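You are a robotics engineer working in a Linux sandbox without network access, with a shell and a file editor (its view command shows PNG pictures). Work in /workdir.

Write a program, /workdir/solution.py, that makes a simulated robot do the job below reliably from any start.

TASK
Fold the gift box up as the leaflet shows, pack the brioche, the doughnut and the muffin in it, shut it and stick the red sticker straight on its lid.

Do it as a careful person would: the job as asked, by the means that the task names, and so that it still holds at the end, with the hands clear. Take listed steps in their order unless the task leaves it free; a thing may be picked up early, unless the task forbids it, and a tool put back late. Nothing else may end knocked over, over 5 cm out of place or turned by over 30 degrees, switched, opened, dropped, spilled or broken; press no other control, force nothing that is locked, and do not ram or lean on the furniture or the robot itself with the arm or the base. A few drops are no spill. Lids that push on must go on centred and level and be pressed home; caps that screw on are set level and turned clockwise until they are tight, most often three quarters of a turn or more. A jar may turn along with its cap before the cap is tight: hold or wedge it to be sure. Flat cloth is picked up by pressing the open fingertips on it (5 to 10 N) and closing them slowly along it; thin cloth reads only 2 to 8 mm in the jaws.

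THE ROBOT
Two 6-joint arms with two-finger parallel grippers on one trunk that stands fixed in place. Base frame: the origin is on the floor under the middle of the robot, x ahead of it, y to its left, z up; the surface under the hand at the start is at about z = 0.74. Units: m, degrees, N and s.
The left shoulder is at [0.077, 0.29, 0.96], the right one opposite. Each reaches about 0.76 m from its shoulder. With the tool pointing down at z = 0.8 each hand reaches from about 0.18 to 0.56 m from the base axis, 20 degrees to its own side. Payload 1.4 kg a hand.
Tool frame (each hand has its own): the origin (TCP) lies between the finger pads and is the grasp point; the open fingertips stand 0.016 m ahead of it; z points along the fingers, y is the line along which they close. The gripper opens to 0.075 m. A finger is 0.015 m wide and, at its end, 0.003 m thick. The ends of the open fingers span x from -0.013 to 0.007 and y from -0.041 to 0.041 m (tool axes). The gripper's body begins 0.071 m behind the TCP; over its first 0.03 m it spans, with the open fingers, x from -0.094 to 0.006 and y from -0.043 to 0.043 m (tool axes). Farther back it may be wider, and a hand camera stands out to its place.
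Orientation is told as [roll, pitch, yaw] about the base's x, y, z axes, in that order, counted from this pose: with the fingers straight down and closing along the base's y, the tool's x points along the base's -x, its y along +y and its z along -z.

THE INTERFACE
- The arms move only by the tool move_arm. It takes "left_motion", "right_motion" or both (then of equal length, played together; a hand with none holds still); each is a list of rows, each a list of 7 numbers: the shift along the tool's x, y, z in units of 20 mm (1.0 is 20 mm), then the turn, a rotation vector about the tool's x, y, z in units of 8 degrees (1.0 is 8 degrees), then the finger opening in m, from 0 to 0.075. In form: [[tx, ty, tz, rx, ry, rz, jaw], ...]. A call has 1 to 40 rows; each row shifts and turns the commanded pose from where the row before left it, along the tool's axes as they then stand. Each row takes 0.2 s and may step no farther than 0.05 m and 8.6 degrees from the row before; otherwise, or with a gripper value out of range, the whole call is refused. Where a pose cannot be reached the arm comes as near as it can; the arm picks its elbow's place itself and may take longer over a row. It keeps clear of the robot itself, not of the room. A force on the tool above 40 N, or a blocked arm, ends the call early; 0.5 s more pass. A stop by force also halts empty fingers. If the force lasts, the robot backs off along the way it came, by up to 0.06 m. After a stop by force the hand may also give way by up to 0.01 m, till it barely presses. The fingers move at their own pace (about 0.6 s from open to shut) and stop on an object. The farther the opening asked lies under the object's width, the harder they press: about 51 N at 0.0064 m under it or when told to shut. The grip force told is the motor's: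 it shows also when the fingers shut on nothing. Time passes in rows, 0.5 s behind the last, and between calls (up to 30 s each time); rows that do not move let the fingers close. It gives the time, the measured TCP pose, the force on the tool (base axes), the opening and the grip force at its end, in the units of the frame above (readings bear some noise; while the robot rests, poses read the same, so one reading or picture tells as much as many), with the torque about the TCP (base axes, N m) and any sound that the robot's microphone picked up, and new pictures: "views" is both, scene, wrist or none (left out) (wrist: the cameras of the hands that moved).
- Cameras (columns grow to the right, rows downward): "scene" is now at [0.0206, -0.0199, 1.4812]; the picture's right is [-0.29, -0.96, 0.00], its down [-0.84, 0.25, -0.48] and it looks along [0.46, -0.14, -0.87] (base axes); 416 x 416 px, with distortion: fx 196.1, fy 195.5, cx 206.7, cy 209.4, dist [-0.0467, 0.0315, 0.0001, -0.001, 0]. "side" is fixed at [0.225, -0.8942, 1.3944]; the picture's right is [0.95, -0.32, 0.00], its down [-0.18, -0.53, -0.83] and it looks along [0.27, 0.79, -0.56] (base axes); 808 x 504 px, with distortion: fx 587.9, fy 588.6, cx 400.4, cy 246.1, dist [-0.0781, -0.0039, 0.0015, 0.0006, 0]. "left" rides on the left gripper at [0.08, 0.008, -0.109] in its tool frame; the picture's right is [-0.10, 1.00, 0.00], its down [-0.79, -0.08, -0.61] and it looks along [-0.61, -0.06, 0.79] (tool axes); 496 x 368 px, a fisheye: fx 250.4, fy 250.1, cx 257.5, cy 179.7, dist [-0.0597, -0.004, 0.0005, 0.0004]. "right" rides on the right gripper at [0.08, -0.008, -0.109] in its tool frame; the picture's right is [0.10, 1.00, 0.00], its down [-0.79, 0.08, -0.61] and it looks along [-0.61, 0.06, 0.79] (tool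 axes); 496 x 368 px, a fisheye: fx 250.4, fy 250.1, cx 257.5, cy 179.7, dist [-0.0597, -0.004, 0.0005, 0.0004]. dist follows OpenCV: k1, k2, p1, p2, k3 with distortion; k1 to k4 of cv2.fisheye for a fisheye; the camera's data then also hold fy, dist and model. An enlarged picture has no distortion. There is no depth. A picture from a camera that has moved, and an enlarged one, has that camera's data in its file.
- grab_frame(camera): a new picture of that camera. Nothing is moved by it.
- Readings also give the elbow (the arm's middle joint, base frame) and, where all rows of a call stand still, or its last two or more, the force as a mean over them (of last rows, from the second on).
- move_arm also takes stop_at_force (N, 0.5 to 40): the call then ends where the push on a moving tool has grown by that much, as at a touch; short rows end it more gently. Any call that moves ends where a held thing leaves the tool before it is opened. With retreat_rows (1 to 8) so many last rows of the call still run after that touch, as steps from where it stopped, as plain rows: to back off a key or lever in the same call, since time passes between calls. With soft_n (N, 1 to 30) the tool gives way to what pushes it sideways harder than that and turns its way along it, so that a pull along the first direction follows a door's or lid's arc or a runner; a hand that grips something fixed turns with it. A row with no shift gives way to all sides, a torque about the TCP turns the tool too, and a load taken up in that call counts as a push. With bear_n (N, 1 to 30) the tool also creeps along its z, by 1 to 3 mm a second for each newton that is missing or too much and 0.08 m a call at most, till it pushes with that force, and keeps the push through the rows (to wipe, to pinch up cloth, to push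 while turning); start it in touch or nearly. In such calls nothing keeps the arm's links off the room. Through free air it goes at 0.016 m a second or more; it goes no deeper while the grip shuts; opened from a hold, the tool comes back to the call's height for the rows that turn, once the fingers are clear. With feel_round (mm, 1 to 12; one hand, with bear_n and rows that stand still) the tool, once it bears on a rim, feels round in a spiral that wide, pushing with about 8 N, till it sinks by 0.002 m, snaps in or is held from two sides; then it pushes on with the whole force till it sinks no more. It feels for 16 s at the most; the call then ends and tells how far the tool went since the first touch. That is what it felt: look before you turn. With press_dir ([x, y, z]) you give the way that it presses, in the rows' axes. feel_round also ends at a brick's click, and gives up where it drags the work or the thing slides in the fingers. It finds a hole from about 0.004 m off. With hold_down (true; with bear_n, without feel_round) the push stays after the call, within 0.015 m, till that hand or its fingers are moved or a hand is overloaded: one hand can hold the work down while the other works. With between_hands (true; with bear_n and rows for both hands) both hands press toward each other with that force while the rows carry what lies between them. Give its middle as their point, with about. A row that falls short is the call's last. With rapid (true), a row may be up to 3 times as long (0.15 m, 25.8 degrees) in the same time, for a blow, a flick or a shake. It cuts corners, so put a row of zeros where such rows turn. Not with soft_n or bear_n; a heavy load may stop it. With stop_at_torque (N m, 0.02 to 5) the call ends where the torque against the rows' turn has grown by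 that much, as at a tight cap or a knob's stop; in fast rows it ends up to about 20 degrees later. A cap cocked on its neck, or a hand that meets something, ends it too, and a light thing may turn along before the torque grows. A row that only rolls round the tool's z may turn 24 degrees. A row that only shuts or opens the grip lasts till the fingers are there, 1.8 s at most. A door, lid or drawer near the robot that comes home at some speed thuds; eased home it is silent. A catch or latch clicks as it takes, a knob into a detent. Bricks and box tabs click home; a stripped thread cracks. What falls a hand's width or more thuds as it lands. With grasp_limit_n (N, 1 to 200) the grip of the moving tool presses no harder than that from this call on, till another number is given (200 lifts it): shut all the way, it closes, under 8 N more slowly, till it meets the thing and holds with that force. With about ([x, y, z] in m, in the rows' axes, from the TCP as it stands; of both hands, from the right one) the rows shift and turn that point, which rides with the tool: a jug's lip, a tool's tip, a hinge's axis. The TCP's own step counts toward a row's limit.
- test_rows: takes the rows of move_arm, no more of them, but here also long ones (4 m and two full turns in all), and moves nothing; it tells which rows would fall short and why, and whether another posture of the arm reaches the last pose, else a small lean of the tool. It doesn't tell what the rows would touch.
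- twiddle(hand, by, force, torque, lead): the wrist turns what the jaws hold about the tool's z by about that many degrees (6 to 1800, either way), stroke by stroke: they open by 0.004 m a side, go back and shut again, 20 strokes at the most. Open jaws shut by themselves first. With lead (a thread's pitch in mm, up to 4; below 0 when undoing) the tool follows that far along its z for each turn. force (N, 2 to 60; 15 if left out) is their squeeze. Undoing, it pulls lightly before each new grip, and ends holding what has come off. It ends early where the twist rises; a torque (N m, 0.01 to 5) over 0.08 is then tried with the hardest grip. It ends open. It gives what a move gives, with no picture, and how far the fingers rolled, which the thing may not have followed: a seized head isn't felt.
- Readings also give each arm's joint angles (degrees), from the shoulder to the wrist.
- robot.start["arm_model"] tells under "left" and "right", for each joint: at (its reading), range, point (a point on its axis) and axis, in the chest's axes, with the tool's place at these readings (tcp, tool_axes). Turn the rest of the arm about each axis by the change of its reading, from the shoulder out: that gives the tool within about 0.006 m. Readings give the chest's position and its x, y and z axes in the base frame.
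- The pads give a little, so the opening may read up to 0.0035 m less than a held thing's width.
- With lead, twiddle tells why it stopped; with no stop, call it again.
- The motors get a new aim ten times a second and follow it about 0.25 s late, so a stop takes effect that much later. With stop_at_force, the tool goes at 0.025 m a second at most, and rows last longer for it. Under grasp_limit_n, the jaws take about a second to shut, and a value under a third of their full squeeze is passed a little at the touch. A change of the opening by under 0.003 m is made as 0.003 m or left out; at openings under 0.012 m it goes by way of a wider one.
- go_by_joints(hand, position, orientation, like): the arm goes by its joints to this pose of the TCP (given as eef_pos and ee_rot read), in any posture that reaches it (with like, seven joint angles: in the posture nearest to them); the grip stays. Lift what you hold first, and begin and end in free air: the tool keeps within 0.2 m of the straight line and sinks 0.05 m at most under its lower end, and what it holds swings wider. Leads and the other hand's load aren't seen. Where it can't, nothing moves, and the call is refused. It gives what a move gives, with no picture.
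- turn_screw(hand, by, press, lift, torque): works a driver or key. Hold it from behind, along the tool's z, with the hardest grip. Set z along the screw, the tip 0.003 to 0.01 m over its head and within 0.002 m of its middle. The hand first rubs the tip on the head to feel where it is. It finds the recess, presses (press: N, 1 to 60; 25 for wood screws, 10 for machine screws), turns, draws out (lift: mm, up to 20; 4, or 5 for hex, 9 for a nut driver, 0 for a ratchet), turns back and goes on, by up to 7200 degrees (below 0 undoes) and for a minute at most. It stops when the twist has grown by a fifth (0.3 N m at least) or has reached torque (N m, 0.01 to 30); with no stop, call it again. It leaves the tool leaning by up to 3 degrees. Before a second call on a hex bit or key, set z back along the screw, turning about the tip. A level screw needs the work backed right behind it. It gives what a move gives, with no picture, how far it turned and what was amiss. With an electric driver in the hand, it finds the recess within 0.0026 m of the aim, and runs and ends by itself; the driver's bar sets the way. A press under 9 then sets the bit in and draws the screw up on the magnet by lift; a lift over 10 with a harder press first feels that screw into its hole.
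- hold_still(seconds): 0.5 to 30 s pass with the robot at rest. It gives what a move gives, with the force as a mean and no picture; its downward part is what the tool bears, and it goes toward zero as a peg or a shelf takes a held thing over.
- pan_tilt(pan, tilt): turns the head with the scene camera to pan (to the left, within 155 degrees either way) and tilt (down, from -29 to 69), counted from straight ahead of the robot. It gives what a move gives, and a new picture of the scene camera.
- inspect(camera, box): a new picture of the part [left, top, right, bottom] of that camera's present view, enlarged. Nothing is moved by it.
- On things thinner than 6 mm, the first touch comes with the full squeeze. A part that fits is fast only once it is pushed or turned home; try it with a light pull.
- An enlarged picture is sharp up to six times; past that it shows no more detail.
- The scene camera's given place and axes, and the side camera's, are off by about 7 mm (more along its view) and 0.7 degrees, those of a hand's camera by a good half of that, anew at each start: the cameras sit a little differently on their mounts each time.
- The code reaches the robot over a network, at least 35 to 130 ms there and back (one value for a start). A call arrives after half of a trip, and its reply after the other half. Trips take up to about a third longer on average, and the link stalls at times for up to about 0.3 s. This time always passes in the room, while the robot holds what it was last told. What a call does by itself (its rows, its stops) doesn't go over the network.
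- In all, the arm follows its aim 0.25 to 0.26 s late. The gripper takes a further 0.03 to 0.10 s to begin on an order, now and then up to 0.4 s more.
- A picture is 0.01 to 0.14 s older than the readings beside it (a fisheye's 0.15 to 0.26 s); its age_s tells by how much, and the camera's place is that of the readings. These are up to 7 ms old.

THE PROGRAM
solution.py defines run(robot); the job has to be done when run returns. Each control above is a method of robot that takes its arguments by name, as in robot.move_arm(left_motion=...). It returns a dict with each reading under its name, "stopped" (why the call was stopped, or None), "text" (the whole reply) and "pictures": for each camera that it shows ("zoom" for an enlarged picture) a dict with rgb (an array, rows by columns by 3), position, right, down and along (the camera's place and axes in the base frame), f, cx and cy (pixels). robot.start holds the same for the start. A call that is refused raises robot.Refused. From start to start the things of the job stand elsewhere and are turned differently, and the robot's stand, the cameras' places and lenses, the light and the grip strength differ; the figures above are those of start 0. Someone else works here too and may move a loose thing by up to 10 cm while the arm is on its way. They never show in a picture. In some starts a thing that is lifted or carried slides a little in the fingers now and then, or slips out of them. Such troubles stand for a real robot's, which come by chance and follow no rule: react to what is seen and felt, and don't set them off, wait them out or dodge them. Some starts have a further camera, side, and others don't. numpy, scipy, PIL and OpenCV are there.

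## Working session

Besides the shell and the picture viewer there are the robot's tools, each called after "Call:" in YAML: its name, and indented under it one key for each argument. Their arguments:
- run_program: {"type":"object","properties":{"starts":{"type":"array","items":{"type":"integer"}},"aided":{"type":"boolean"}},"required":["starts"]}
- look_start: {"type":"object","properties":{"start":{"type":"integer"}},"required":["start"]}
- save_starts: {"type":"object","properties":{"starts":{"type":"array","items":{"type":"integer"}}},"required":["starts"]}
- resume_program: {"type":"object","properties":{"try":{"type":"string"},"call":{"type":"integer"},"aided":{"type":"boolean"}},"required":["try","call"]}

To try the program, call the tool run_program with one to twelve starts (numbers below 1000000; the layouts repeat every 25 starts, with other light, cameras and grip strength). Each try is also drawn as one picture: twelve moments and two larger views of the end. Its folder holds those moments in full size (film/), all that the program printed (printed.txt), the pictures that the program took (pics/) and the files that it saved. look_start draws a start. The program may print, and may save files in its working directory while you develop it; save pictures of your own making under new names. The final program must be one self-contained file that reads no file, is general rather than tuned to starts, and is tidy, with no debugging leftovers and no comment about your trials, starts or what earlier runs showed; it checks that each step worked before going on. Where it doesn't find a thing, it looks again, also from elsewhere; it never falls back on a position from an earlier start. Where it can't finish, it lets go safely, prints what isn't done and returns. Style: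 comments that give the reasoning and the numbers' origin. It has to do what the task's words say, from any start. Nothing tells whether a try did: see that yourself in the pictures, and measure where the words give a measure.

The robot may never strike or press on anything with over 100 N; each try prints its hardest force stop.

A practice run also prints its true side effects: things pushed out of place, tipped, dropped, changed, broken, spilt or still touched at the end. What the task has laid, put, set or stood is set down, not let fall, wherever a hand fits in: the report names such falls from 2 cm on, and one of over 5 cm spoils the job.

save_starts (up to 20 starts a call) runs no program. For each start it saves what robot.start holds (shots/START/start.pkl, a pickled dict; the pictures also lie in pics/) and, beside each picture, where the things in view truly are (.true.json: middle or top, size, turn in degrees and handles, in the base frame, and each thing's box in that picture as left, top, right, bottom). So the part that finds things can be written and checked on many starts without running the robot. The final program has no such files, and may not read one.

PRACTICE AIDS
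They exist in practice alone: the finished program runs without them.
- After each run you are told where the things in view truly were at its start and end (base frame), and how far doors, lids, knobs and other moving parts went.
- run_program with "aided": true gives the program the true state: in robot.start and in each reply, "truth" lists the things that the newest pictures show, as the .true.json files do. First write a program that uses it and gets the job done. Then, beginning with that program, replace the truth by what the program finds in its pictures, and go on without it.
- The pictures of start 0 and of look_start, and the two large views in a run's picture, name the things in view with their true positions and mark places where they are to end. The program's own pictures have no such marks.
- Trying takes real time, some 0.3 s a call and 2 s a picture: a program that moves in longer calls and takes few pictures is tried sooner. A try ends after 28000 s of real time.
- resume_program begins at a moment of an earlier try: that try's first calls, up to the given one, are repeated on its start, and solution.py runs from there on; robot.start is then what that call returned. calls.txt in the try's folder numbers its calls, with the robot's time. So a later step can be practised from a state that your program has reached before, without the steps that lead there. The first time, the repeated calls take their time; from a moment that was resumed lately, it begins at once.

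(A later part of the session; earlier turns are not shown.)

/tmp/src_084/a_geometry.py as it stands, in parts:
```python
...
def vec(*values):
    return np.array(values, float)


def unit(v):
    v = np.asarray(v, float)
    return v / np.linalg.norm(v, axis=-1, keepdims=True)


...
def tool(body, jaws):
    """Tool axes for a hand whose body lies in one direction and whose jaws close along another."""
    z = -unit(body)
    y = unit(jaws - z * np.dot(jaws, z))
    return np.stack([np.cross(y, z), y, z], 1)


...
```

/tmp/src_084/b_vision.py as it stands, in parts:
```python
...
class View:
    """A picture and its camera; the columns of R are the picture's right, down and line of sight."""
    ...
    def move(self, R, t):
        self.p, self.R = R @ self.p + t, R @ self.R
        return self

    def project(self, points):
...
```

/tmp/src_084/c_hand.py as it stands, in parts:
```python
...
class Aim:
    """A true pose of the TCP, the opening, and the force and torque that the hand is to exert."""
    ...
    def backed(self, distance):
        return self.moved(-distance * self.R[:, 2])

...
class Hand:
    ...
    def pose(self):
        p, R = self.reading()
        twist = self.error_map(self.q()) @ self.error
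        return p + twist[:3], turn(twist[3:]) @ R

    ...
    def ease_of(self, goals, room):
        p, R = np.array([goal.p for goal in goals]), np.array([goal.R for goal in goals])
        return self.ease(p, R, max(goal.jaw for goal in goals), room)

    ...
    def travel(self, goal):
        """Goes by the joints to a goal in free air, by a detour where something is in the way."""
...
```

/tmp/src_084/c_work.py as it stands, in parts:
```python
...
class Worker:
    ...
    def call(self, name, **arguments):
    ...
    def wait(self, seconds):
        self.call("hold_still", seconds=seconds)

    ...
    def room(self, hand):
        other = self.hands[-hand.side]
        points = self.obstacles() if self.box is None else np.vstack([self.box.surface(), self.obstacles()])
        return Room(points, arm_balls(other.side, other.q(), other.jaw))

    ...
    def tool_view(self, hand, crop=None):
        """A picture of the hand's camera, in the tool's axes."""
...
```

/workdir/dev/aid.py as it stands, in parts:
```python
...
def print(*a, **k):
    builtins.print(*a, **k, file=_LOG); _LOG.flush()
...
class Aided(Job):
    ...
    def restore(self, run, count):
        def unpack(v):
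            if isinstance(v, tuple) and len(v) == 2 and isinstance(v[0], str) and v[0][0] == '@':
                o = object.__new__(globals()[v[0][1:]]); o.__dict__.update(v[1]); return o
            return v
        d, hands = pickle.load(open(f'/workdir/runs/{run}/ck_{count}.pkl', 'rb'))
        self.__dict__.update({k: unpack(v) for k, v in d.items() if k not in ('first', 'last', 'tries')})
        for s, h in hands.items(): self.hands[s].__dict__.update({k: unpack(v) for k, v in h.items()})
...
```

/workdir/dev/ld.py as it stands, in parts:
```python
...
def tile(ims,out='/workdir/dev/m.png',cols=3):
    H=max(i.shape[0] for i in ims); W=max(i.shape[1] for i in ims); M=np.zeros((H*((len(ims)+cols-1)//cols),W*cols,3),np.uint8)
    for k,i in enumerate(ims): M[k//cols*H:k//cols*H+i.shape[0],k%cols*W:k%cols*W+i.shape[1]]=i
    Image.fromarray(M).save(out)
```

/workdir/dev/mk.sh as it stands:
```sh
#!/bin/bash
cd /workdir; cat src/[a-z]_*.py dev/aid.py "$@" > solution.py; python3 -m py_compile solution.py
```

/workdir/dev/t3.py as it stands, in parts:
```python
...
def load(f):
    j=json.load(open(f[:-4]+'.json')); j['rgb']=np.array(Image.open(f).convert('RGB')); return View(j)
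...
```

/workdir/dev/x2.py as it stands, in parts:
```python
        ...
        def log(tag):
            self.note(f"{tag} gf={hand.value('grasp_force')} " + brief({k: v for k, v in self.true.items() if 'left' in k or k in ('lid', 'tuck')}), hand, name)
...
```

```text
truly, at the start (base frame, m): gift box middle [0.377, 0.016, 0.741], turned -90.0 degrees; brioche middle [0.395, 0.245, 0.757]; gift box inside top [0.381, 0.016, 0.742], turned -90.0 degrees; doughnut middle [0.486, 0.246, 0.758]; muffin middle [0.575, 0.242, 0.758]; red sticker middle [0.497, -0.392, 0.815], turned -74.0 degrees; gift box left front ear middle [0.298, 0.152, 0.741], turned to -0.0 degrees (shut 90.0, open 0.0); gift box left outer wall middle [0.376, 0.16, 0.741], turned to 0.0 degrees (shut 90.0, open 0.0); gift box left wall top middle [0.376, 0.19, 0.741], turned to 0.0 degrees (shut 90.0, open 0.0); gift box left inner wall middle [0.376, 0.22, 0.741], turned to 0.0 degrees (shut 90.0, open 0.0); gift box front wall middle [0.297, 0.015, 0.741], turned to -0.0 degrees (shut 90.0, open 0.0); gift box left back ear middle [0.454, 0.152, 0.741], turned to 0.0 degrees (shut 90.0, open 0.0); label feeder middle [0.543, -0.379, 0.777], turned -74.0 degrees; gift box right inner wall middle [0.378, -0.188, 0.741], turned to 0.0 degrees (shut 90.0, open 0.0); gift box back wall middle [0.457, 0.016, 0.741], turned to -0.0 degrees (shut 90.0, open 0.0); cocoa bun packet middle [0.455, -0.69, 0.819], turned -90.0 degrees
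truly, at the end (base frame, m): gift box middle [0.377, 0.017, 0.741], turned -90.0 degrees; brioche middle [0.392, 0.242, 0.758]; gift box inside top [0.381, 0.017, 0.742], turned -90.0 degrees; doughnut middle [0.486, 0.246, 0.758]; muffin middle [0.575, 0.242, 0.758]; red sticker middle [0.497, -0.392, 0.815], turned -74.0 degrees; gift box left inner wall middle [0.377, 0.221, 0.741], turned to 0.2 degrees (shut 90.0, open 0.0); label feeder middle [0.543, -0.379, 0.777], turned -74.0 degrees; gift box left wall top middle [0.377, 0.191, 0.741], turned to 0.3 degrees (shut 90.0, open 0.0); gift box right inner wall middle [0.377, -0.187, 0.741], turned to 0.0 degrees (shut 90.0, open 0.0); gift box left front ear middle [0.298, 0.153, 0.741], turned to 0.0 degrees (shut 90.0, open 0.0); gift box left outer wall middle [0.377, 0.161, 0.741], turned to -0.0 degrees (shut 90.0, open 0.0); gift box right wall top middle [0.377, -0.157, 0.741], turned to 0.0 degrees (shut 90.0, open 0.0); cocoa bun packet middle [0.455, -0.69, 0.819], turned -90.0 degrees; gift box right front ear middle [0.299, -0.119, 0.741], turned to 0.0 degrees (shut 90.0, open 0.0); gift box right outer wall middle [0.377, -0.127, 0.741], turned to 0.0 degrees (shut 90.0, open 0.0)
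truly, parts that move: gift box left front ear turns from 90 (shut) to 0 (open) degrees: -0 at the start, -0 to -0 on the way, 0 at the end; gift box left outer wall turns from 90 (shut) to 0 (open) degrees: 0 at the start, 0 to 0 on the way, -0 at the end; gift box left wall top turns from 90 (shut) to 0 (open) degrees: 0 at the start, 0 to 3.3 on the way, 0.3 at the end; gift box left inner wall turns from 90 (shut) to 0 (open) degrees: 0 at the start, -0.1 to 2.6 on the way, 0.2 at the end; gift box front wall turns from 90 (shut) to 0 (open) degrees: -0 at the start, -0 to -0 on the way, 0 at the end; gift box left back ear turns from 90 (shut) to 0 (open) degrees: 0 at the start, 0 to 0 on the way, 0 at the end; gift box right inner wall turns from 90 (shut) to 0 (open) degrees: 0 at the start, 0 to 0 on the way, 0 at the end; gift box back wall turns from 90 (shut) to 0 (open) degrees: -0 at the start, -0 to -0 on the way, -0 at the end

start 1122: the program ran to its end; ended at 107 s after 64 calls; force stops 0; side effects: none; picture: runs/085_start1122/film.png
truly, at the start (base frame, m): gift box middle [0.377, 0.016, 0.741], turned -90.0 degrees; brioche middle [0.395, 0.245, 0.757]; gift box inside top [0.381, 0.016, 0.742], turned -90.0 degrees; doughnut middle [0.486, 0.246, 0.758]; muffin middle [0.575, 0.242, 0.758]; red sticker middle [0.497, -0.392, 0.815], turned -74.0 degrees; gift box left front ear middle [0.298, 0.151, 0.741], turned to -0.0 degrees (shut 90.0, open 0.0); gift box left outer wall middle [0.376, 0.16, 0.741], turned to 0.0 degrees (shut 90.0, open 0.0); gift box left wall top middle [0.376, 0.19, 0.741], turned to 0.0 degrees (shut 90.0, open 0.0); gift box left inner wall middle [0.376, 0.22, 0.741], turned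 to 0.0 degrees (shut 90.0, open 0.0); gift box front wall middle [0.297, 0.015, 0.741], turned to -0.0 degrees (shut 90.0, open 0.0); gift box left back ear middle [0.455, 0.152, 0.741], turned to 0.0 degrees (shut 90.0, open 0.0); gift box back wall middle [0.457, 0.016, 0.741], turned to -0.0 degrees (shut 90.0, open 0.0); gift box left lid wing middle [0.536, 0.145, 0.741], turned to 0.0 degrees (shut 90.0, open 0.0); label feeder middle [0.543, -0.379, 0.777], turned -74.0 degrees; gift box right front ear middle [0.299, -0.121, 0.741], turned to -0.0 degrees (shut 90.0, open 0.0)
truly, at the end (base frame, m): gift box middle [0.377, 0.016, 0.741], turned -90.0 degrees; brioche middle [0.395, 0.241, 0.758]; gift box inside top [0.381, 0.016, 0.742], turned -90.0 degrees; doughnut middle [0.486, 0.246, 0.758]; muffin middle [0.575, 0.242, 0.758]; red sticker middle [0.497, -0.392, 0.815], turned -74.0 degrees; gift box left inner wall middle [0.376, 0.22, 0.742], turned to 0.7 degrees (shut 90.0, open 0.0); label feeder middle [0.543, -0.379, 0.777], turned -74.0 degrees; gift box left wall top middle [0.376, 0.191, 0.741], turned to 0.7 degrees (shut 90.0, open 0.0); gift box right inner wall middle [0.377, -0.188, 0.741], turned to 0.0 degrees (shut 90.0, open 0.0); gift box left front ear middle [0.298, 0.152, 0.741], turned to 0.0 degrees (shut 90.0, open 0.0); gift box left outer wall middle [0.376, 0.16, 0.741], turned to -0.0 degrees (shut 90.0, open 0.0); cocoa bun packet middle [0.455, -0.69, 0.819], turned -90.0 degrees; gift box right wall top middle [0.377, -0.158, 0.741], turned to 0.0 degrees (shut 90.0, open 0.0); gift box right front ear middle [0.299, -0.12, 0.741], turned to 0.0 degrees (shut 90.0, open 0.0); gift box left back ear middle [0.455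, 0.153, 0.741], turned to 0.0 degrees (shut 90.0, open 0.0)
truly, parts that move: gift box left front ear turns from 90 (shut) to 0 (open) degrees: -0 at the start, -0 to -0 on the way, 0 at the end; gift box left outer wall turns from 90 (shut) to 0 (open) degrees: 0 at the start, 0 to 0 on the way, -0 at the end; gift box left wall top turns from 90 (shut) to 0 (open) degrees: 0 at the start, 0 to 6 on the way, 0.7 at the end; gift box left inner wall turns from 90 (shut) to 0 (open) degrees: 0 at the start, -0.1 to 4.6 on the way, 0.7 at the end; gift box front wall turns from 90 (shut) to 0 (open) degrees: -0 at the start, -0 to -0 on the way, 0 at the end; gift box left back ear turns from 90 (shut) to 0 (open) degrees: 0 at the start, 0 to 0 on the way, 0 at the end; gift box back wall turns from 90 (shut) to 0 (open) degrees: -0 at the start, -0 to -0 on the way, -0 at the end; gift box left lid wing turns from 90 (shut) to 0 (open) degrees: 0 at the start, 0 to 0 on the way, 0 at the end

start 1147: the program ran to its end; ended at 89 s after 63 calls; force stops 0; side effects: none; picture: runs/085_start1147/film.png
truly, at the start (base frame, m): gift box middle [0.377, 0.016, 0.741], turned -90.0 degrees; brioche middle [0.395, 0.245, 0.757]; gift box inside top [0.381, 0.016, 0.742], turned -90.0 degrees; doughnut middle [0.486, 0.246, 0.758]; muffin middle [0.575, 0.242, 0.758]; red sticker middle [0.497, -0.392, 0.815], turned -74.0 degrees; gift box left front ear middle [0.298, 0.151, 0.741], turned to -0.0 degrees (shut 90.0, open 0.0); gift box left outer wall middle [0.376, 0.16, 0.741], turned to 0.0 degrees (shut 90.0, open 0.0); gift box left wall top middle [0.376, 0.19, 0.741], turned to 0.0 degrees (shut 90.0, open 0.0); gift box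 left inner wall middle [0.376, 0.22, 0.741], turned to 0.0 degrees (shut 90.0, open 0.0); gift box front wall middle [0.297, 0.015, 0.741], turned to -0.0 degrees (shut 90.0, open 0.0); gift box left back ear middle [0.455, 0.152, 0.741], turned to 0.0 degrees (shut 90.0, open 0.0); label feeder middle [0.543, -0.379, 0.777], turned -74.0 degrees; cocoa bun packet middle [0.455, -0.69, 0.819], turned -90.0 degrees; gift box back wall middle [0.457, 0.016, 0.741], turned to -0.0 degrees (shut 90.0, open 0.0); gift box right inner wall middle [0.378, -0.188, 0.741], turned to 0.0 degrees (shut 90.0, open 0.0)
truly, at the end (base frame, m): gift box middle [0.377, 0.015, 0.741], turned -90.0 degrees; brioche middle [0.394, 0.242, 0.759]; gift box inside top [0.381, 0.015, 0.742], turned -90.0 degrees; doughnut middle [0.486, 0.246, 0.758]; muffin middle [0.575, 0.242, 0.758]; red sticker middle [0.497, -0.392, 0.815], turned -74.0 degrees; gift box left inner wall middle [0.375, 0.22, 0.742], turned to 0.4 degrees (shut 90.0, open 0.0); gift box left wall top middle [0.376, 0.19, 0.741], turned to 0.6 degrees (shut 90.0, open 0.0); gift box left front ear middle [0.297, 0.151, 0.741], turned to 0.0 degrees (shut 90.0, open 0.0); label feeder middle [0.543, -0.379, 0.777], turned -74.0 degrees; gift box left outer wall middle [0.376, 0.159, 0.741], turned to 0.0 degrees (shut 90.0, open 0.0); gift box right inner wall middle [0.378, -0.189, 0.741], turned to 0.0 degrees (shut 90.0, open 0.0); cocoa bun packet middle [0.455, -0.69, 0.819], turned -90.0 degrees; gift box right wall top middle [0.378, -0.159, 0.741], turned to -0.0 degrees (shut 90.0, open 0.0); gift box left back ear middle [0.454, 0.152, 0.741], turned to 0.0 degrees (shut 90.0, open 0.0); green label clip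 middle [0.36, -0.745, 0.777], turned -90.0 degrees
truly, parts that move: gift box left front ear turns from 90 (shut) to 0 (open) degrees: -0 at the start, -0 to -0 on the way, 0 at the end; gift box left outer wall turns from 90 (shut) to 0 (open) degrees: 0 at the start, 0 to 0.1 on the way, 0 at the end; gift box left wall top turns from 90 (shut) to 0 (open) degrees: 0 at the start, 0 to 13 on the way, 0.6 at the end; gift box left inner wall turns from 90 (shut) to 0 (open) degrees: 0 at the start, 0 to 10.9 on the way, 0.4 at the end; gift box front wall turns from 90 (shut) to 0 (open) degrees: -0 at the start, -0 to -0 on the way, 0 at the end; gift box left back ear turns from 90 (shut) to 0 (open) degrees: 0 at the start, 0 to 0 on the way, 0 at the end; gift box back wall turns from 90 (shut) to 0 (open) degrees: -0 at the start, -0 to -0 on the way, -0 at the end; gift box right inner wall turns from 90 (shut) to 0 (open) degrees: 0 at the start, 0 to 0 on the way, 0 at the end

start 1024: the program ran to its end; ended at 158 s after 94 calls; force stops 0; side effects: none; picture: runs/085_start1024/film.png
truly, at the start (base frame, m): gift box middle [0.465, -0.012, 0.741], turned -96.0 degrees; brioche middle [0.445, 0.195, 0.757]; gift box inside top [0.469, -0.013, 0.742], turned -96.0 degrees; doughnut middle [0.536, 0.196, 0.758]; muffin middle [0.625, 0.192, 0.758]; red sticker middle [0.569, -0.365, 0.815], turned -104.0 degrees; gift box left front ear middle [0.4, 0.131, 0.741], turned to -0.0 degrees (shut 90.0, open 0.0); gift box left wall top middle [0.482, 0.161, 0.741], turned to 0.0 degrees (shut 90.0, open 0.0); gift box left outer wall middle [0.479, 0.131, 0.741], turned to 0.0 degrees (shut 90.0, open 0.0); gift box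 left inner wall middle [0.485, 0.191, 0.741], turned to 0.0 degrees (shut 90.0, open 0.0); gift box front wall middle [0.386, -0.005, 0.741], turned to 0.0 degrees (shut 90.0, open 0.0); gift box right inner wall middle [0.445, -0.216, 0.741], turned to 0.0 degrees (shut 90.0, open 0.0); gift box right wall top middle [0.448, -0.186, 0.741], turned to 0.0 degrees (shut 90.0, open 0.0); gift box right front ear middle [0.374, -0.14, 0.741], turned to -0.0 degrees (shut 90.0, open 0.0); label feeder middle [0.615, -0.377, 0.777], turned -104.0 degrees; gift box left back ear middle [0.556, 0.116, 0.741], turned to 0.0 degrees (shut 90.0, open 0.0)
truly, at the end (base frame, m): gift box middle [0.475, -0.003, 0.741], turned -89.0 degrees; brioche middle [0.419, 0.201, 0.755]; gift box inside top [0.479, -0.003, 0.742], turned -89.0 degrees; doughnut middle [0.526, 0.215, 0.758]; muffin middle [0.627, 0.191, 0.758]; red sticker middle [0.569, -0.365, 0.815], turned -104.0 degrees; gift box right inner wall middle [0.478, -0.207, 0.741], turned to -0.0 degrees (shut 90.0, open 0.0); gift box left inner wall middle [0.471, 0.201, 0.742], turned to -0.5 degrees (shut 90.0, open 0.0); gift box right front ear middle [0.399, -0.14, 0.741], turned to 0.0 degrees (shut 90.0, open 0.0); gift box right wall top middle [0.477, -0.177, 0.741], turned to -0.0 degrees (shut 90.0, open 0.0); gift box left front ear middle [0.394, 0.132, 0.741], turned to -0.0 degrees (shut 90.0, open 0.0); gift box left wall top middle [0.472, 0.171, 0.742], turned to -0.3 degrees (shut 90.0, open 0.0); label feeder middle [0.615, -0.377, 0.777], turned -104.0 degrees; gift box right outer wall middle [0.477, -0.147, 0.741], turned to 0.0 degrees (shut 90.0, open 0.0); gift box left outer wall middle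 [0.472, 0.141, 0.741], turned to 0.7 degrees (shut 90.0, open 0.0); cocoa bun packet middle [0.505, -0.74, 0.819], turned -90.0 degrees
truly, parts that move: gift box left front ear turns from 90 (shut) to 0 (open) degrees: -0 at the start, -0 to 0.1 on the way, -0 at the end; gift box left wall top turns from 90 (shut) to 0 (open) degrees: 0 at the start, -1 to 0.6 on the way, -0.3 at the end; gift box left outer wall turns from 90 (shut) to 0 (open) degrees: 0 at the start, 0 to 1.5 on the way, 0.7 at the end; gift box left inner wall turns from 90 (shut) to 0 (open) degrees: 0 at the start, -1.2 to 0.6 on the way, -0.5 at the end; gift box front wall turns from 90 (shut) to 0 (open) degrees: 0 at the start, 0 to 0.4 on the way, 0 at the end; gift box right inner wall turns from 90 (shut) to 0 (open) degrees: 0 at the start, 0 to 0 on the way, -0 at the end; gift box right wall top turns from 90 (shut) to 0 (open) degrees: 0 at the start, 0 to 0 on the way, -0 at the end; gift box right front ear turns from 90 (shut) to 0 (open) degrees: -0 at the start, -0 to -0 on the way, 0 at the end

start 1049: the program ran to its end; ended at 162 s after 98 calls; force stops 0; side effects: none; picture: runs/085_start1049/film.png
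truly, at the start (base frame, m): gift box middle [0.465, -0.012, 0.741], turned -96.0 degrees; brioche middle [0.445, 0.195, 0.757]; gift box inside top [0.469, -0.013, 0.742], turned -96.0 degrees; doughnut middle [0.536, 0.196, 0.758]; muffin middle [0.625, 0.192, 0.758]; red sticker middle [0.569, -0.365, 0.815], turned -104.0 degrees; gift box left front ear middle [0.4, 0.131, 0.741], turned to -0.0 degrees (shut 90.0, open 0.0); gift box front wall middle [0.386, -0.005, 0.741], turned to 0.0 degrees (shut 90.0, open 0.0); gift box left outer wall middle [0.479, 0.131, 0.741], turned to 0.0 degrees (shut 90.0, open 0.0); gift box left wall top middle [0.482, 0.161, 0.741], turned to 0.0 degrees (shut 90.0, open 0.0); gift box left inner wall middle [0.485, 0.191, 0.741], turned to 0.0 degrees (shut 90.0, open 0.0); gift box left back ear middle [0.556, 0.116, 0.741], turned to 0.0 degrees (shut 90.0, open 0.0); gift box right inner wall middle [0.445, -0.216, 0.741], turned to 0.0 degrees (shut 90.0, open 0.0); gift box right front ear middle [0.374, -0.14, 0.741], turned to -0.0 degrees (shut 90.0, open 0.0); gift box back wall middle [0.545, -0.02, 0.741], turned to -0.0 degrees (shut 90.0, open 0.0); gift box right wall top middle [0.448, -0.186, 0.741], turned to 0.0 degrees (shut 90.0, open 0.0)
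truly, at the end (base frame, m): gift box middle [0.465, -0.012, 0.741], turned -96.0 degrees; brioche middle [0.441, 0.196, 0.758]; gift box inside top [0.469, -0.012, 0.742], turned -96.0 degrees; doughnut middle [0.581, 0.199, 0.757]; muffin middle [0.639, 0.19, 0.758]; red sticker middle [0.569, -0.365, 0.815], turned -104.0 degrees; gift box right inner wall middle [0.445, -0.215, 0.741], turned to -0.0 degrees (shut 90.0, open 0.0); gift box right wall top middle [0.448, -0.186, 0.741], turned to -0.0 degrees (shut 90.0, open 0.0); gift box left inner wall middle [0.485, 0.191, 0.742], turned to -0.2 degrees (shut 90.0, open 0.0); gift box right front ear middle [0.374, -0.14, 0.741], turned to 0.0 degrees (shut 90.0, open 0.0); gift box left front ear middle [0.4, 0.131, 0.741], turned to 0.0 degrees (shut 90.0, open 0.0); gift box left wall top middle [0.482, 0.161, 0.742], turned to -0.3 degrees (shut 90.0, open 0.0); gift box right outer wall middle [0.451, -0.155, 0.741], turned to 0.0 degrees (shut 90.0, open 0.0); label feeder middle [0.615, -0.377, 0.777], turned -104.0 degrees; gift box left outer wall middle [0.479, 0.131, 0.741], turned to 0.7 degrees (shut 90.0, open 0.0); gift box right back ear middle [0.53, -0.155, 0.741], turned to 0.0 degrees (shut 90.0, open 0.0)
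truly, parts that move: gift box left front ear turns from 90 (shut) to 0 (open) degrees: -0 at the start, -0 to -0 on the way, 0 at the end; gift box front wall turns from 90 (shut) to 0 (open) degrees: 0 at the start, 0 to 0.2 on the way, 0.1 at the end; gift box left outer wall turns from 90 (shut) to 0 (open) degrees: 0 at the start, 0 to 10 on the way, 0.7 at the end; gift box left wall top turns from 90 (shut) to 0 (open) degrees: 0 at the start, -0.4 to 2.4 on the way, -0.3 at the end; gift box left inner wall turns from 90 (shut) to 0 (open) degrees: 0 at the start, -0.5 to 1.9 on the way, -0.2 at the end; gift box left back ear turns from 90 (shut) to 0 (open) degrees: 0 at the start, 0 to 0 on the way, 0 at the end; gift box right inner wall turns from 90 (shut) to 0 (open) degrees: 0 at the start, 0 to 0 on the way, -0 at the end; gift box right front ear turns from 90 (shut) to 0 (open) degrees: -0 at the start, -0 to -0 on the way, 0 at the end

start 1074: the program ran to its end; ended at 170 s after 102 calls; force stops 0; side effects: none; picture: runs/085_start1074/film.png
truly, at the start (base frame, m): gift box middle [0.465, -0.012, 0.741], turned -96.0 degrees; brioche middle [0.445, 0.195, 0.757]; gift box inside top [0.469, -0.013, 0.742], turned -96.0 degrees; doughnut middle [0.536, 0.196, 0.758]; muffin middle [0.625, 0.192, 0.758]; red sticker middle [0.569, -0.365, 0.815], turned -104.0 degrees; gift box left front ear middle [0.4, 0.131, 0.741], turned to -0.0 degrees (shut 90.0, open 0.0); gift box left wall top middle [0.482, 0.161, 0.741], turned to 0.0 degrees (shut 90.0, open 0.0); gift box left inner wall middle [0.485, 0.191, 0.741], turned to 0.0 degrees (shut 90.0, open 0.0); gift box left outer wall middle [0.479, 0.131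, 0.741], turned to 0.0 degrees (shut 90.0, open 0.0); gift box front wall middle [0.386, -0.005, 0.741], turned to 0.0 degrees (shut 90.0, open 0.0); gift box left back ear middle [0.556, 0.116, 0.741], turned to 0.0 degrees (shut 90.0, open 0.0); gift box back wall middle [0.545, -0.02, 0.741], turned to -0.0 degrees (shut 90.0, open 0.0); gift box left lid wing middle [0.637, 0.1, 0.741], turned to 0.0 degrees (shut 90.0, open 0.0); gift box right front ear middle [0.374, -0.14, 0.741], turned to -0.0 degrees (shut 90.0, open 0.0); gift box right inner wall middle [0.445, -0.216, 0.741], turned to 0.0 degrees (shut 90.0, open 0.0)
truly, at the end (base frame, m): gift box middle [0.468, -0.012, 0.741], turned -95.0 degrees; brioche middle [0.445, 0.197, 0.758]; gift box inside top [0.472, -0.012, 0.742], turned -95.0 degrees; doughnut middle [0.537, 0.208, 0.759]; muffin middle [0.637, 0.194, 0.757]; red sticker middle [0.569, -0.365, 0.815], turned -104.0 degrees; gift box right inner wall middle [0.451, -0.215, 0.741], turned to 0.0 degrees (shut 90.0, open 0.0); gift box right wall top middle [0.453, -0.186, 0.741], turned to 0.0 degrees (shut 90.0, open 0.0); gift box left inner wall middle [0.486, 0.191, 0.742], turned to -1.8 degrees (shut 90.0, open 0.0); gift box right front ear middle [0.378, -0.141, 0.741], turned to 0.0 degrees (shut 90.0, open 0.0); gift box left front ear middle [0.402, 0.13, 0.741], turned to 0.2 degrees (shut 90.0, open 0.0); gift box left wall top middle [0.483, 0.161, 0.743], turned to -2.2 degrees (shut 90.0, open 0.0); gift box right outer wall middle [0.456, -0.156, 0.741], turned to -0.0 degrees (shut 90.0, open 0.0); label feeder middle [0.615, -0.377, 0.777], turned -104.0 degrees; gift box left outer wall middle [0.481, 0.131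, 0.742], turned to 2.2 degrees (shut 90.0, open 0.0); cocoa bun packet middle [0.505, -0.74, 0.819], turned -90.0 degrees
truly, parts that move: gift box left front ear turns from 90 (shut) to 0 (open) degrees: -0 at the start, -0 to 0.2 on the way, 0.2 at the end; gift box left wall top turns from 90 (shut) to 0 (open) degrees: 0 at the start, -2.2 to 3.9 on the way, -2.2 at the end; gift box left inner wall turns from 90 (shut) to 0 (open) degrees: 0 at the start, -1.9 to 3.5 on the way, -1.8 at the end; gift box left outer wall turns from 90 (shut) to 0 (open) degrees: 0 at the start, 0 to 22.3 on the way, 2.2 at the end; gift box front wall turns from 90 (shut) to 0 (open) degrees: 0 at the start, 0 to 0.3 on the way, 0 at the end; gift box left back ear turns from 90 (shut) to 0 (open) degrees: 0 at the start, 0 to 0 on the way, 0 at the end; gift box back wall turns from 90 (shut) to 0 (open) degrees: -0 at the start, -0.5 to -0 on the way, -0 at the end; gift box left lid wing turns from 90 (shut) to 0 (open) degrees: 0 at the start, 0 to 0 on the way, 0 at the end

start 1099: the program ran to its end; ended at 154 s after 95 calls; force stops 0; side effects: none; picture: runs/085_start1099/film.png
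truly, at the start (base frame, m): gift box middle [0.465, -0.012, 0.741], turned -96.0 degrees; brioche middle [0.445, 0.195, 0.757]; gift box inside top [0.469, -0.013, 0.742], turned -96.0 degrees; doughnut middle [0.536, 0.196, 0.758]; muffin middle [0.625, 0.192, 0.758]; red sticker middle [0.569, -0.365, 0.815], turned -104.0 degrees; gift box left front ear middle [0.4, 0.131, 0.741], turned to -0.0 degrees (shut 90.0, open 0.0); gift box front wall middle [0.386, -0.005, 0.741], turned to 0.0 degrees (shut 90.0, open 0.0); gift box left outer wall middle [0.479, 0.131, 0.741], turned to 0.0 degrees (shut 90.0, open 0.0); gift box left wall top middle [0.482, 0.161, 0.741], turned to 0.0 degrees (shut 90.0, open 0.0); gift box right inner wall middle [0.445, -0.216, 0.741], turned to 0.0 degrees (shut 90.0, open 0.0); gift box left inner wall middle [0.485, 0.191, 0.741], turned to 0.0 degrees (shut 90.0, open 0.0); gift box right front ear middle [0.374, -0.14, 0.741], turned to -0.0 degrees (shut 90.0, open 0.0); gift box right wall top middle [0.448, -0.186, 0.741], turned to 0.0 degrees (shut 90.0, open 0.0); label feeder middle [0.615, -0.377, 0.777], turned -104.0 degrees; gift box left back ear middle [0.556, 0.116, 0.741], turned to 0.0 degrees (shut 90.0, open 0.0)
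truly, at the end (base frame, m): gift box middle [0.464, -0.012, 0.741], turned -96.0 degrees; brioche middle [0.445, 0.195, 0.758]; gift box inside top [0.468, -0.013, 0.742], turned -96.0 degrees; doughnut middle [0.57, 0.213, 0.757]; muffin middle [0.625, 0.192, 0.758]; red sticker middle [0.569, -0.365, 0.815], turned -104.0 degrees; gift box right inner wall middle [0.443, -0.215, 0.741], turned to -0.0 degrees (shut 90.0, open 0.0); gift box left inner wall middle [0.485, 0.191, 0.742], turned to 0.0 degrees (shut 90.0, open 0.0); gift box left front ear middle [0.4, 0.131, 0.741], turned to -0.0 degrees (shut 90.0, open 0.0); gift box right wall top middle [0.446, -0.186, 0.741], turned to -0.0 degrees (shut 90.0, open 0.0); gift box left wall top middle [0.482, 0.161, 0.741], turned to 0.3 degrees (shut 90.0, open 0.0); gift box right front ear middle [0.372, -0.14, 0.741], turned to 0.0 degrees (shut 90.0, open 0.0); label feeder middle [0.615, -0.377, 0.777], turned -104.0 degrees; gift box right outer wall middle [0.449, -0.156, 0.741], turned to 0.0 degrees (shut 90.0, open 0.0); gift box left outer wall middle [0.479, 0.131, 0.741], turned to 0.4 degrees (shut 90.0, open 0.0); cocoa bun packet middle [0.505, -0.74, 0.819], turned -90.0 degrees
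truly, parts that move: gift box left front ear turns from 90 (shut) to 0 (open) degrees: -0 at the start, -0.1 to -0 on the way, -0 at the end; gift box front wall turns from 90 (shut) to 0 (open) degrees: 0 at the start, 0 to 0 on the way, 0 at the end; gift box left outer wall turns from 90 (shut) to 0 (open) degrees: 0 at the start, 0 to 1.9 on the way, 0.4 at the end; gift box left wall top turns from 90 (shut) to 0 (open) degrees: 0 at the start, -0.4 to 0.3 on the way, 0.3 at the end; gift box right inner wall turns from 90 (shut) to 0 (open) degrees: 0 at the start, 0 to 0 on the way, -0 at the end; gift box left inner wall turns from 90 (shut) to 0 (open) degrees: 0 at the start, -0.5 to 0.1 on the way, 0 at the end; gift box right front ear turns from 90 (shut) to 0 (open) degrees: -0 at the start, -0 to -0 on the way, 0 at the end; gift box right wall top turns from 90 (shut) to 0 (open) degrees: 0 at the start, 0 to 0 on the way, -0 at the end

start 1124: the program ran to its end; ended at 160 s after 100 calls; force stops 0; side effects: none; picture: runs/085_start1124/film.png
truly, at the start (base frame, m): gift box middle [0.465, -0.012, 0.741], turned -96.0 degrees; brioche middle [0.445, 0.195, 0.757]; gift box inside top [0.469, -0.013, 0.742], turned -96.0 degrees; doughnut middle [0.536, 0.196, 0.758]; muffin middle [0.625, 0.192, 0.758]; red sticker middle [0.569, -0.365, 0.815], turned -104.0 degrees; gift box left front ear middle [0.4, 0.131, 0.741], turned to -0.0 degrees (shut 90.0, open 0.0); gift box left inner wall middle [0.485, 0.191, 0.741], turned to 0.0 degrees (shut 90.0, open 0.0); gift box left wall top middle [0.482, 0.161, 0.741], turned to 0.0 degrees (shut 90.0, open 0.0); gift box left outer wall middle [0.479, 0.131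, 0.741], turned to 0.0 degrees (shut 90.0, open 0.0); gift box front wall middle [0.386, -0.005, 0.741], turned to 0.0 degrees (shut 90.0, open 0.0); gift box left back ear middle [0.556, 0.116, 0.741], turned to 0.0 degrees (shut 90.0, open 0.0); gift box back wall middle [0.545, -0.02, 0.741], turned to -0.0 degrees (shut 90.0, open 0.0); gift box left lid wing middle [0.637, 0.1, 0.741], turned to 0.0 degrees (shut 90.0, open 0.0); gift box right inner wall middle [0.445, -0.216, 0.741], turned to 0.0 degrees (shut 90.0, open 0.0); gift box right front ear middle [0.374, -0.14, 0.741], turned to -0.0 degrees (shut 90.0, open 0.0)
truly, at the end (base frame, m): gift box middle [0.465, -0.012, 0.741], turned -96.0 degrees; brioche middle [0.44, 0.196, 0.757]; gift box inside top [0.469, -0.012, 0.742], turned -96.0 degrees; doughnut middle [0.532, 0.197, 0.759]; muffin middle [0.625, 0.192, 0.758]; red sticker middle [0.569, -0.365, 0.815], turned -104.0 degrees; gift box right inner wall middle [0.444, -0.215, 0.741], turned to -0.0 degrees (shut 90.0, open 0.0); gift box right wall top middle [0.447, -0.185, 0.741], turned to -0.0 degrees (shut 90.0, open 0.0); gift box right front ear middle [0.373, -0.139, 0.741], turned to 0.0 degrees (shut 90.0, open 0.0); gift box left inner wall middle [0.486, 0.192, 0.742], turned to -0.4 degrees (shut 90.0, open 0.0); gift box left front ear middle [0.401, 0.132, 0.741], turned to 0.0 degrees (shut 90.0, open 0.0); gift box right outer wall middle [0.451, -0.155, 0.741], turned to 0.0 degrees (shut 90.0, open 0.0); gift box left wall top middle [0.483, 0.162, 0.742], turned to -0.3 degrees (shut 90.0, open 0.0); label feeder middle [0.615, -0.377, 0.777], turned -104.0 degrees; gift box left outer wall middle [0.48, 0.132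, 0.741], turned to 0.7 degrees (shut 90.0, open 0.0); gift box right back ear middle [0.529, -0.155, 0.741], turned to 0.0 degrees (shut 90.0, open 0.0)
truly, parts that move: gift box left front ear turns from 90 (shut) to 0 (open) degrees: -0 at the start, -0 to -0 on the way, 0 at the end; gift box left inner wall turns from 90 (shut) to 0 (open) degrees: 0 at the start, -0.7 to 0.2 on the way, -0.4 at the end; gift box left wall top turns from 90 (shut) to 0 (open) degrees: 0 at the start, -0.4 to 0.5 on the way, -0.3 at the end; gift box left outer wall turns from 90 (shut) to 0 (open) degrees: 0 at the start, 0 to 5.8 on the way, 0.7 at the end; gift box front wall turns from 90 (shut) to 0 (open) degrees: 0 at the start, 0 to 0 on the way, 0 at the end; gift box left back ear turns from 90 (shut) to 0 (open) degrees: 0 at the start, 0 to 0 on the way, 0 at the end; gift box back wall turns from 90 (shut) to 0 (open) degrees: -0 at the start, -0.1 to -0 on the way, -0 at the end; gift box left lid wing turns from 90 (shut) to 0 (open) degrees: 0 at the start, 0 to 0 on the way, 0 at the end

start 1149: the program ran to its end; ended at 164 s after 103 calls; force stops 0; side effects: none; picture: runs/085_start1149/film.png
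truly, at the start (base frame, m): gift box middle [0.465, -0.012, 0.741], turned -96.0 degrees; brioche middle [0.445, 0.195, 0.757]; gift box inside top [0.469, -0.013, 0.742], turned -96.0 degrees; doughnut middle [0.536, 0.196, 0.758]; muffin middle [0.625, 0.192, 0.758]; red sticker middle [0.569, -0.365, 0.815], turned -104.0 degrees; gift box left front ear middle [0.4, 0.131, 0.741], turned to -0.0 degrees (shut 90.0, open 0.0); gift box front wall middle [0.386, -0.005, 0.741], turned to 0.0 degrees (shut 90.0, open 0.0); gift box left outer wall middle [0.479, 0.131, 0.741], turned to 0.0 degrees (shut 90.0, open 0.0); gift box left wall top middle [0.482, 0.161, 0.741], turned to 0.0 degrees (shut 90.0, open 0.0); gift box left inner wall middle [0.485, 0.191, 0.741], turned to 0.0 degrees (shut 90.0, open 0.0); gift box left back ear middle [0.556, 0.116, 0.741], turned to 0.0 degrees (shut 90.0, open 0.0); gift box right front ear middle [0.374, -0.14, 0.741], turned to -0.0 degrees (shut 90.0, open 0.0); gift box back wall middle [0.545, -0.02, 0.741], turned to -0.0 degrees (shut 90.0, open 0.0); gift box right inner wall middle [0.445, -0.216, 0.741], turned to 0.0 degrees (shut 90.0, open 0.0); gift box right outer wall middle [0.451, -0.156, 0.741], turned to 0.0 degrees (shut 90.0, open 0.0)
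truly, at the end (base frame, m): gift box middle [0.469, -0.01, 0.741], turned -95.0 degrees; brioche middle [0.438, 0.2, 0.757]; gift box inside top [0.473, -0.01, 0.742], turned -95.0 degrees; doughnut middle [0.539, 0.203, 0.757]; muffin middle [0.625, 0.192, 0.758]; red sticker middle [0.569, -0.365, 0.815], turned -104.0 degrees; gift box right inner wall middle [0.452, -0.214, 0.741], turned to 0.0 degrees (shut 90.0, open 0.0); gift box left inner wall middle [0.485, 0.193, 0.741], turned to -0.6 degrees (shut 90.0, open 0.0); gift box left front ear middle [0.402, 0.132, 0.741], turned to 0.0 degrees (shut 90.0, open 0.0); gift box right front ear middle [0.38, -0.139, 0.741], turned to 0.0 degrees (shut 90.0, open 0.0); gift box right wall top middle [0.455, -0.184, 0.741], turned to 0.0 degrees (shut 90.0, open 0.0); gift box left wall top middle [0.483, 0.164, 0.742], turned to -0.5 degrees (shut 90.0, open 0.0); gift box right outer wall middle [0.457, -0.154, 0.741], turned to -0.0 degrees (shut 90.0, open 0.0); label feeder middle [0.615, -0.377, 0.777], turned -104.0 degrees; gift box left outer wall middle [0.48, 0.133, 0.741], turned to 0.6 degrees (shut 90.0, open 0.0); cocoa bun packet middle [0.505, -0.74, 0.819], turned -90.0 degrees
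truly, parts that move: gift box left front ear turns from 90 (shut) to 0 (open) degrees: -0 at the start, -0 to -0 on the way, 0 at the end; gift box front wall turns from 90 (shut) to 0 (open) degrees: 0 at the start, 0 to 3.1 on the way, 0 at the end; gift box left outer wall turns from 90 (shut) to 0 (open) degrees: 0 at the start, 0 to 13.7 on the way, 0.6 at the end; gift box left wall top turns from 90 (shut) to 0 (open) degrees: 0 at the start, -0.5 to 2.6 on the way, -0.5 at the end; gift box left inner wall turns from 90 (shut) to 0 (open) degrees: 0 at the start, -0.6 to 1.7 on the way, -0.6 at the end; gift box left back ear turns from 90 (shut) to 0 (open) degrees: 0 at the start, 0 to 0 on the way, 0 at the end; gift box right front ear turns from 90 (shut) to 0 (open) degrees: -0 at the start, -0 to -0 on the way, 0 at the end; gift box back wall turns from 90 (shut) to 0 (open) degrees: -0 at the start, -1.2 to 0.3 on the way, -0 at the end
```

```bash
cd /workdir; cat > dev/p.sh <<'E'
#!/bin/bash
grep -E "variant| (pull|lifted|c[0-9]|END) .*(onbox|way)|CRASH|arm stop" runs/$1/log.txt | sed -E 's/^#([0-9]+) [0-9]+s//; s/ err\[[^]]*\]//; s/ box\[.*\|//; s/ tNone.*//; s/ (brioch|doughn|muffin) inhand/ in/; s/onbox/on/; s/ +/ /g; s/ gf=[0-9.]+//' | cut -c1-110
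E
chmod +x dev/p.sh; for s in 1022 1047 1072 1097 1122 1147; do dev/p.sh 085_start$s | awk 'NR<=5 || /END/ || /c7/'; done;  for s in 1024 1049 1074 1099; do dev/p.sh 085_start$s | grep -v -E " c[2-6] "; done
```

```text
variant 0 30 0 5 14 0 0
 pull brioche yaw -15 way [11.6 43.5 0. ] pin [ -5. 133. 0.8] 77 
 lifted w=29.0 F[0 -1 0] in[4 -2 -7] on[18 225 19]
 c0 14 w=29.0 F[0 -2 1] in[0 -7 -10] on[21 233 17]
 c1 23 w=29.0 F[0 -3 2] in[-3 -9 -14] on[22 239 14]
 END innerL=3 topL=3 w=57.7 F[0 1 0] in[-9 -65 -65] on[21 227 22]
variant 1 22 22 3 14 0 0
 pull brioche yaw -15 way [11.6 43.5 0. ] pin [ -5. 133. 0.8] 77 
 lifted innerL=6 topL=8 w=21.1 F[1 -1 -4] in[2 -2 -9] on[16 224 34]
 c0 8 innerL=5 topL=6 w=21.1 F[1 -1 -2] in[2 -5 -12] on[17 231 32]
 c1 14 innerL=4 topL=5 w=21.1 F[0 0 -1] in[2 -6 -15] on[19 236 29]
 END w=57.8 F[0 0 0] in[-11 -49 -68] on[18 229 19]
variant 2 22 50 2 14 0 0
 pull brioche yaw -15 way [11.6 43.5 0. ] pin [ -5. 133. 0.8] 77 
 lifted innerL=10 topL=12 w=20.9 F[0 0 -2] in[6 -5 -30] on[17 221 41]
 c0 10 w=20.9 F[0 0 -1] in[-1 -13 -56] on[17 224 19]
 c1 19 w=20.9 F[0 1 0] in[-4 -21 -57] on[17 225 19]
 END w=57.7 F[0 0 0] in[-11 -60 -67] on[18 224 19]
variant 3 22 8 2 55 0 0
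 pull brioche yaw -15 way [11.6 43.5 0. ] pin [ -5. 133. 0.8] 77 
 lifted innerL=3 topL=3 w=21.1 F[0 0 -1] in[2 -1 -7] on[17 225 25]
 c0 6 w=21.1 F[-1 0 0] in[2 -2 -11] on[17 231 21]
 c1 11 w=21.1 F[1 0 0] in[0 -3 -13] on[18 234 19]
 END w=57.8 F[-1 0 -1] in[-11 -53 -69] on[15 225 18]
variant 4 22 15 2 0 22 0
 pull brioche yaw -15 way [11.6 43.5 0. ] pin [ -5. 133. 0.8] 76 
 lifted innerL=5 topL=6 w=21.0 F[1 0 -2] in[0 -2 -9] on[16 224 30]
 c0 7 innerL=3 topL=3 w=20.8 F[0 -1 0] in[0 -3 -15] on[17 230 26]
 c1 14 w=20.6 F[-1 -1 -1] in[-3 -6 -23] on[18 234 19]
 END w=57.6 F[0 -1 0] in[-9 -50 -69] on[18 225 18]
variant 5 18 30 4 0 0 6
 pull brioche yaw -15 way [11.6 43.5 0. ] pin [ -5. 133. 0.8] 77 
 lifted innerL=11 topL=13 w=17.5 F[1 -2 -2] in[2 -4 -8] on[14 221 44]
 c0 10 innerL=9 topL=10 w=17.5 F[0 -1 -2] in[3 -7 -12] on[17 230 40]
 c1 17 innerL=8 topL=9 w=17.5 F[0 -2 -2] in[2 -9 -16] on[18 234 36]
 END w=58.3 F[0 -1 -1] in[-8 -55 -66] on[19 229 18]
variant 0 30 0 5 14 0 0
 pull brioche yaw -90 way [-45. 0. 0.] pin [-77. 97. 0.8] 78 
 lifted w=30.0 F[0 0 0] in[1 0 -7] on[-43 204 18]
 c0 19 w=30.0 F[2 0 3] in[9 5 -9] on[-55 203 14]
 c1 28 w=30.2 F[5 0 2] in[12 6 -13] on[-55 205 12]
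 END w=58.1 F[1 0 0] in[36 5 -68] on[-53 203 15]
 pull doughnut yaw -75 way [38.6 10.4 0. ] pin [-71. 145. 0.8] 79 
 lifted w=30.4 F[0 0 0] in[0 1 -4] on[47 211 19]
 c0 29 w=30.2 F[-2 -1 1] in[-14 7 -18] on[62 223 15]
 c1 64 w=30.2 F[-2 0 0] in[-53 -11 -15] on[56 218 17]
 END w=58.1 F[-1 -1 -1] in[-52 -10 -63] on[55 217 18]
variant 1 22 22 3 14 0 0
 pull brioche yaw -90 way [-45. 0. 0.] pin [-77. 97. 0.8] 78 
 lifted outerL=10 w=21.2 F[0 0 -1] in[-1 3 -9] on[-45 203 35]
 c0 14 outerL=6 w=21.2 F[3 0 -2] in[4 5 -15] on[-54 205 27]
 c1 40 w=20.9 F[0 0 0] in[37 4 -22] on[-47 204 18]
 END w=58.0 F[0 0 0] in[65 3 -68] on[-46 204 18]
 pull doughnut yaw -90 way [40. 0. 0.] pin [-5. 97. 0.8] 78 
 lifted outerL=7 w=21.5 F[0 -1 -2] in[-1 2 -4] on[44 215 35]
 c0 9 outerL=8 w=21.5 F[1 0 -1] in[-3 3 -7] on[53 216 38]
 c1 29 w=21.5 F[-3 0 0] in[-2 5 -8] on[73 220 42]
 END w=58.6 F[0 0 0] in[0 4 -60] on[93 222 17]
variant 2 22 50 2 14 0 0
 pull brioche yaw -90 way [-45. 0. 0.] pin [-77. 97. 0.8] 79 
 lifted outerL=22 w=21.2 F[1 -1 -2] in[3 0 -13] on[-44 201 55]
 c0 13 outerL=16 w=21.2 F[1 -1 -1] in[7 0 -26] on[-51 201 44]
 c1 28 w=20.9 F[0 0 1] in[32 6 -52] on[-43 207 18]
 END w=58.0 F[1 -1 0] in[64 4 -68] on[-43 207 18]
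 pull doughnut yaw -90 way [40. 0. 0.] pin [37. 97. 0.8] 79 
 lifted outerL=21 w=21.6 F[-2 -1 -1] in[3 1 -6] on[43 212 60]
 c0 6 outerL=22 topL=3 w=21.6 F[2 0 -1] in[0 0 -8] on[49 211 64]
 c1 10 innerL=3 outerL=21 topL=3 w=21.6 F[0 -2 0] in[-1 0 -10] on[52 212 61]
 END w=58.0 F[-1 0 1] in[-52 14 -70] on[47 225 19]
variant 3 22 8 2 55 0 0
 pull brioche yaw -90 way [-45. 0. 0.] pin [-77. 97. 0.8] 78 
 lifted w=21.6 F[1 0 -1] in[3 1 -7] on[-44 204 21]
 END w=57.7 F[0 0 0] in[10 -3 -63] on[-41 203 18]
 pull doughnut yaw -60 way [34.6 20. 0. ] pin [-71. 145. 0.8] 78 
 lifted w=22.1 F[-2 1 -1] in[4 -4 -4] on[47 214 20]
 c0 17 w=22.1 F[-2 0 0] in[4 -1 -5] on[65 226 31]
 c1 35 w=22.1 F[0 1 0] in[4 -1 -5] on[80 237 31]
 END w=58.0 F[0 1 0] in[10 -4 -63] on[82 235 17]
```

```bash
cd /workdir; for s in 1072 1147 1074 1149; do grep -m1 lifted runs/085_start$s/log.txt | cut -c1-20; ls runs/085_start$s/pics | grep -c side; ls runs/085_start$s/ | grep ck_ | tr '\n' ' '; echo; done; python3 - <<'E'
import json,glob
d=json.load(open(sorted(glob.glob('/workdir/shots/22/**/*scene*.true.json',recursive=True))[0])); d=d if isinstance(d,list) else d.get('things',d)
for t in d:
    if t['name'] in('brioche','muffin','doughnut'): print(t)
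E
grep -n -A28 "^PANELS\|^def panels" src/a_geometry.py | head -50
```

```text
#43 57s lifted gf=0.
2
ck_41.pkl ck_43.pkl ck_44.pkl ck_45.pkl ck_46.pkl ck_47.pkl ck_48.pkl ck_49.pkl ck_53.pkl ck_56.pkl 
#44 54s lifted gf=1.
2
ck_40.pkl ck_44.pkl ck_45.pkl ck_46.pkl ck_47.pkl ck_48.pkl ck_49.pkl ck_55.pkl ck_58.pkl 
#45 58s lifted gf=1.
2
ck_43.pkl ck_45.pkl ck_46.pkl ck_47.pkl ck_48.pkl ck_49.pkl ck_53.pkl ck_56.pkl ck_77.pkl ck_81.pkl ck_82.pkl ck_83.pkl ck_84.pkl ck_85.pkl ck_86.pkl ck_87.pkl ck_94.pkl ck_97.pkl 
#47 61s lifted gf=1.
2
ck_43.pkl ck_47.pkl ck_48.pkl ck_49.pkl ck_50.pkl ck_55.pkl ck_58.pkl ck_76.pkl ck_80.pkl ck_81.pkl ck_82.pkl ck_83.pkl ck_84.pkl ck_85.pkl ck_86.pkl ck_87.pkl ck_88.pkl ck_95.pkl ck_98.pkl 
{'name': 'brioche', 'centre': [0.395, 0.245, 0.757], 'corners': [[0.42, 0.245, 0.751], [0.395, 0.27, 0.754], [0.37, 0.245, 0.752], [0.395, 0.221, 0.751]], 'top_z': 0.776, 'box': [135, 234, 147, 245]}
{'name': 'doughnut', 'centre': [0.486, 0.246, 0.758], 'corners': [[0.509, 0.237, 0.751], [0.493, 0.268, 0.751], [0.461, 0.252, 0.75], [0.472, 0.224, 0.758]], 'top_z': 0.776, 'box': [137, 218, 148, 229]}
{'name': 'muffin', 'centre': [0.575, 0.242, 0.758], 'corners': [[0.6, 0.239, 0.754], [0.585, 0.266, 0.758], [0.553, 0.255, 0.758], [0.566, 0.223, 0.758]], 'top_z': 0.776}
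220:PANELS = blank_panels()
221-HINGES = list(PANELS)
222-
223-
224-def panel_mask(outline):
225-    """The panel on a grid of half millimetres, 275 mm each way from the middle of the base."""
226-    mask = np.zeros((1100, 1100), np.uint8)
227-    cv2.fillPoly(mask, [np.round((np.array(outline)[:, ::-1] + 275) * 2).astype(np.int32)], 1)
228-    return mask.astype(bool)
229-
230-
231-MASKS = {name: panel_mask(outline) for name, (_, _, outline) in PANELS.items()}
232-SURFACE = {name: (np.argwhere(mask[::12, ::12, None]) * 6 - vec(275, 275, 0)) / 1000
233-           for name, mask in MASKS.items()}
234-
235-
236-def panel_frames(angles):
237-    """For each panel, the turn and shift that take it from the flat blank to the folded box."""
238-    frames = {}
239-    for name in HINGES:
240-        parent, (axis, at), _ = PANELS[name]
241-        angle = angles.get(name, 0) * np.sign(at)
242-        R = np.eye(3)
243-        R[axis, axis] = R[2, 2] = cos(angle)
244-        R[2, axis], R[axis, 2] = sin(angle), -sin(angle)
245-        pivot = np.eye(3)[axis] * at / 1000
246-        parent_R, parent_t = frames.get(parent, (np.eye(3), 0.00075 * W))
247-        frames[name] = (parent_R @ R, parent_t + parent_R @ (pivot - R @ pivot))
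248-    return frames
```

```bash
cd /workdir; cat > dev/x1.py <<'E'
def experiment(j, L, R):
    j.restore('085_start1149', 47); j.state = j.robot.start
    P = vec(*j.things['brioche']['centre']) - 0.012 * W
    def shot(tag):
        for cam, h in (('right', R), ('left', L)):
            p, M = h.pose(); v = j.tool_view(h).move(*h.mount).move(M, p); c, r = v.project(P); d = 0.06 * 250 / np.linalg.norm(P - v.p)
            print(cam, c, r, d)
            if 0 < c < 496 and 0 < r < 368: cv2.imwrite(f'z_{tag}{cam}.png', j.call('inspect', camera=cam, box=[int(max(0, c - d)), int(max(0, r - .74 * d)), int(min(495, c + d)), int(min(367, r + .74 * d))])['pictures']['zoom']['rgb'][..., ::-1])
    shot('a')
    # look from low down with the right hand
    R.move(R.goal.backed(0), R.goal.backed(0.05), step=0.015)
    for k, (dx, dy) in enumerate(((-0.09, -0.07),)):
        d = unit(vec(-dx, -dy, -0.03))
        goals = [Aim(P + vec(dx * s, dy * s, z), tool(unit(vec(-dx, -dy, 0)) * -1 * t + W, np.cross(W, d)), 0.07) for s in (1, 1.3) for z in (0.03, 0.05) for t in (0.5, 1, 1.5)]
        m = R.ease_of(goals, j.room(R)); print(m)
        R.travel(goals[int(np.argmax(np.minimum(m, 5) + 0.1 * np.tile([0, 1, 2], 4)))]); j.wait(1)
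        shot('b')
    v = View(j.side_camera); c, r = v.project(P)
    cv2.imwrite('z_side.png', j.call('inspect', camera='side', box=[int(c - 45), int(r - 28), int(c + 45), int(r + 28)])['pictures']['zoom']['rgb'][..., ::-1])
    print(j.things['brioche'])
E
dev/mk.sh dev/x1.py
```

```text
(no output)
```

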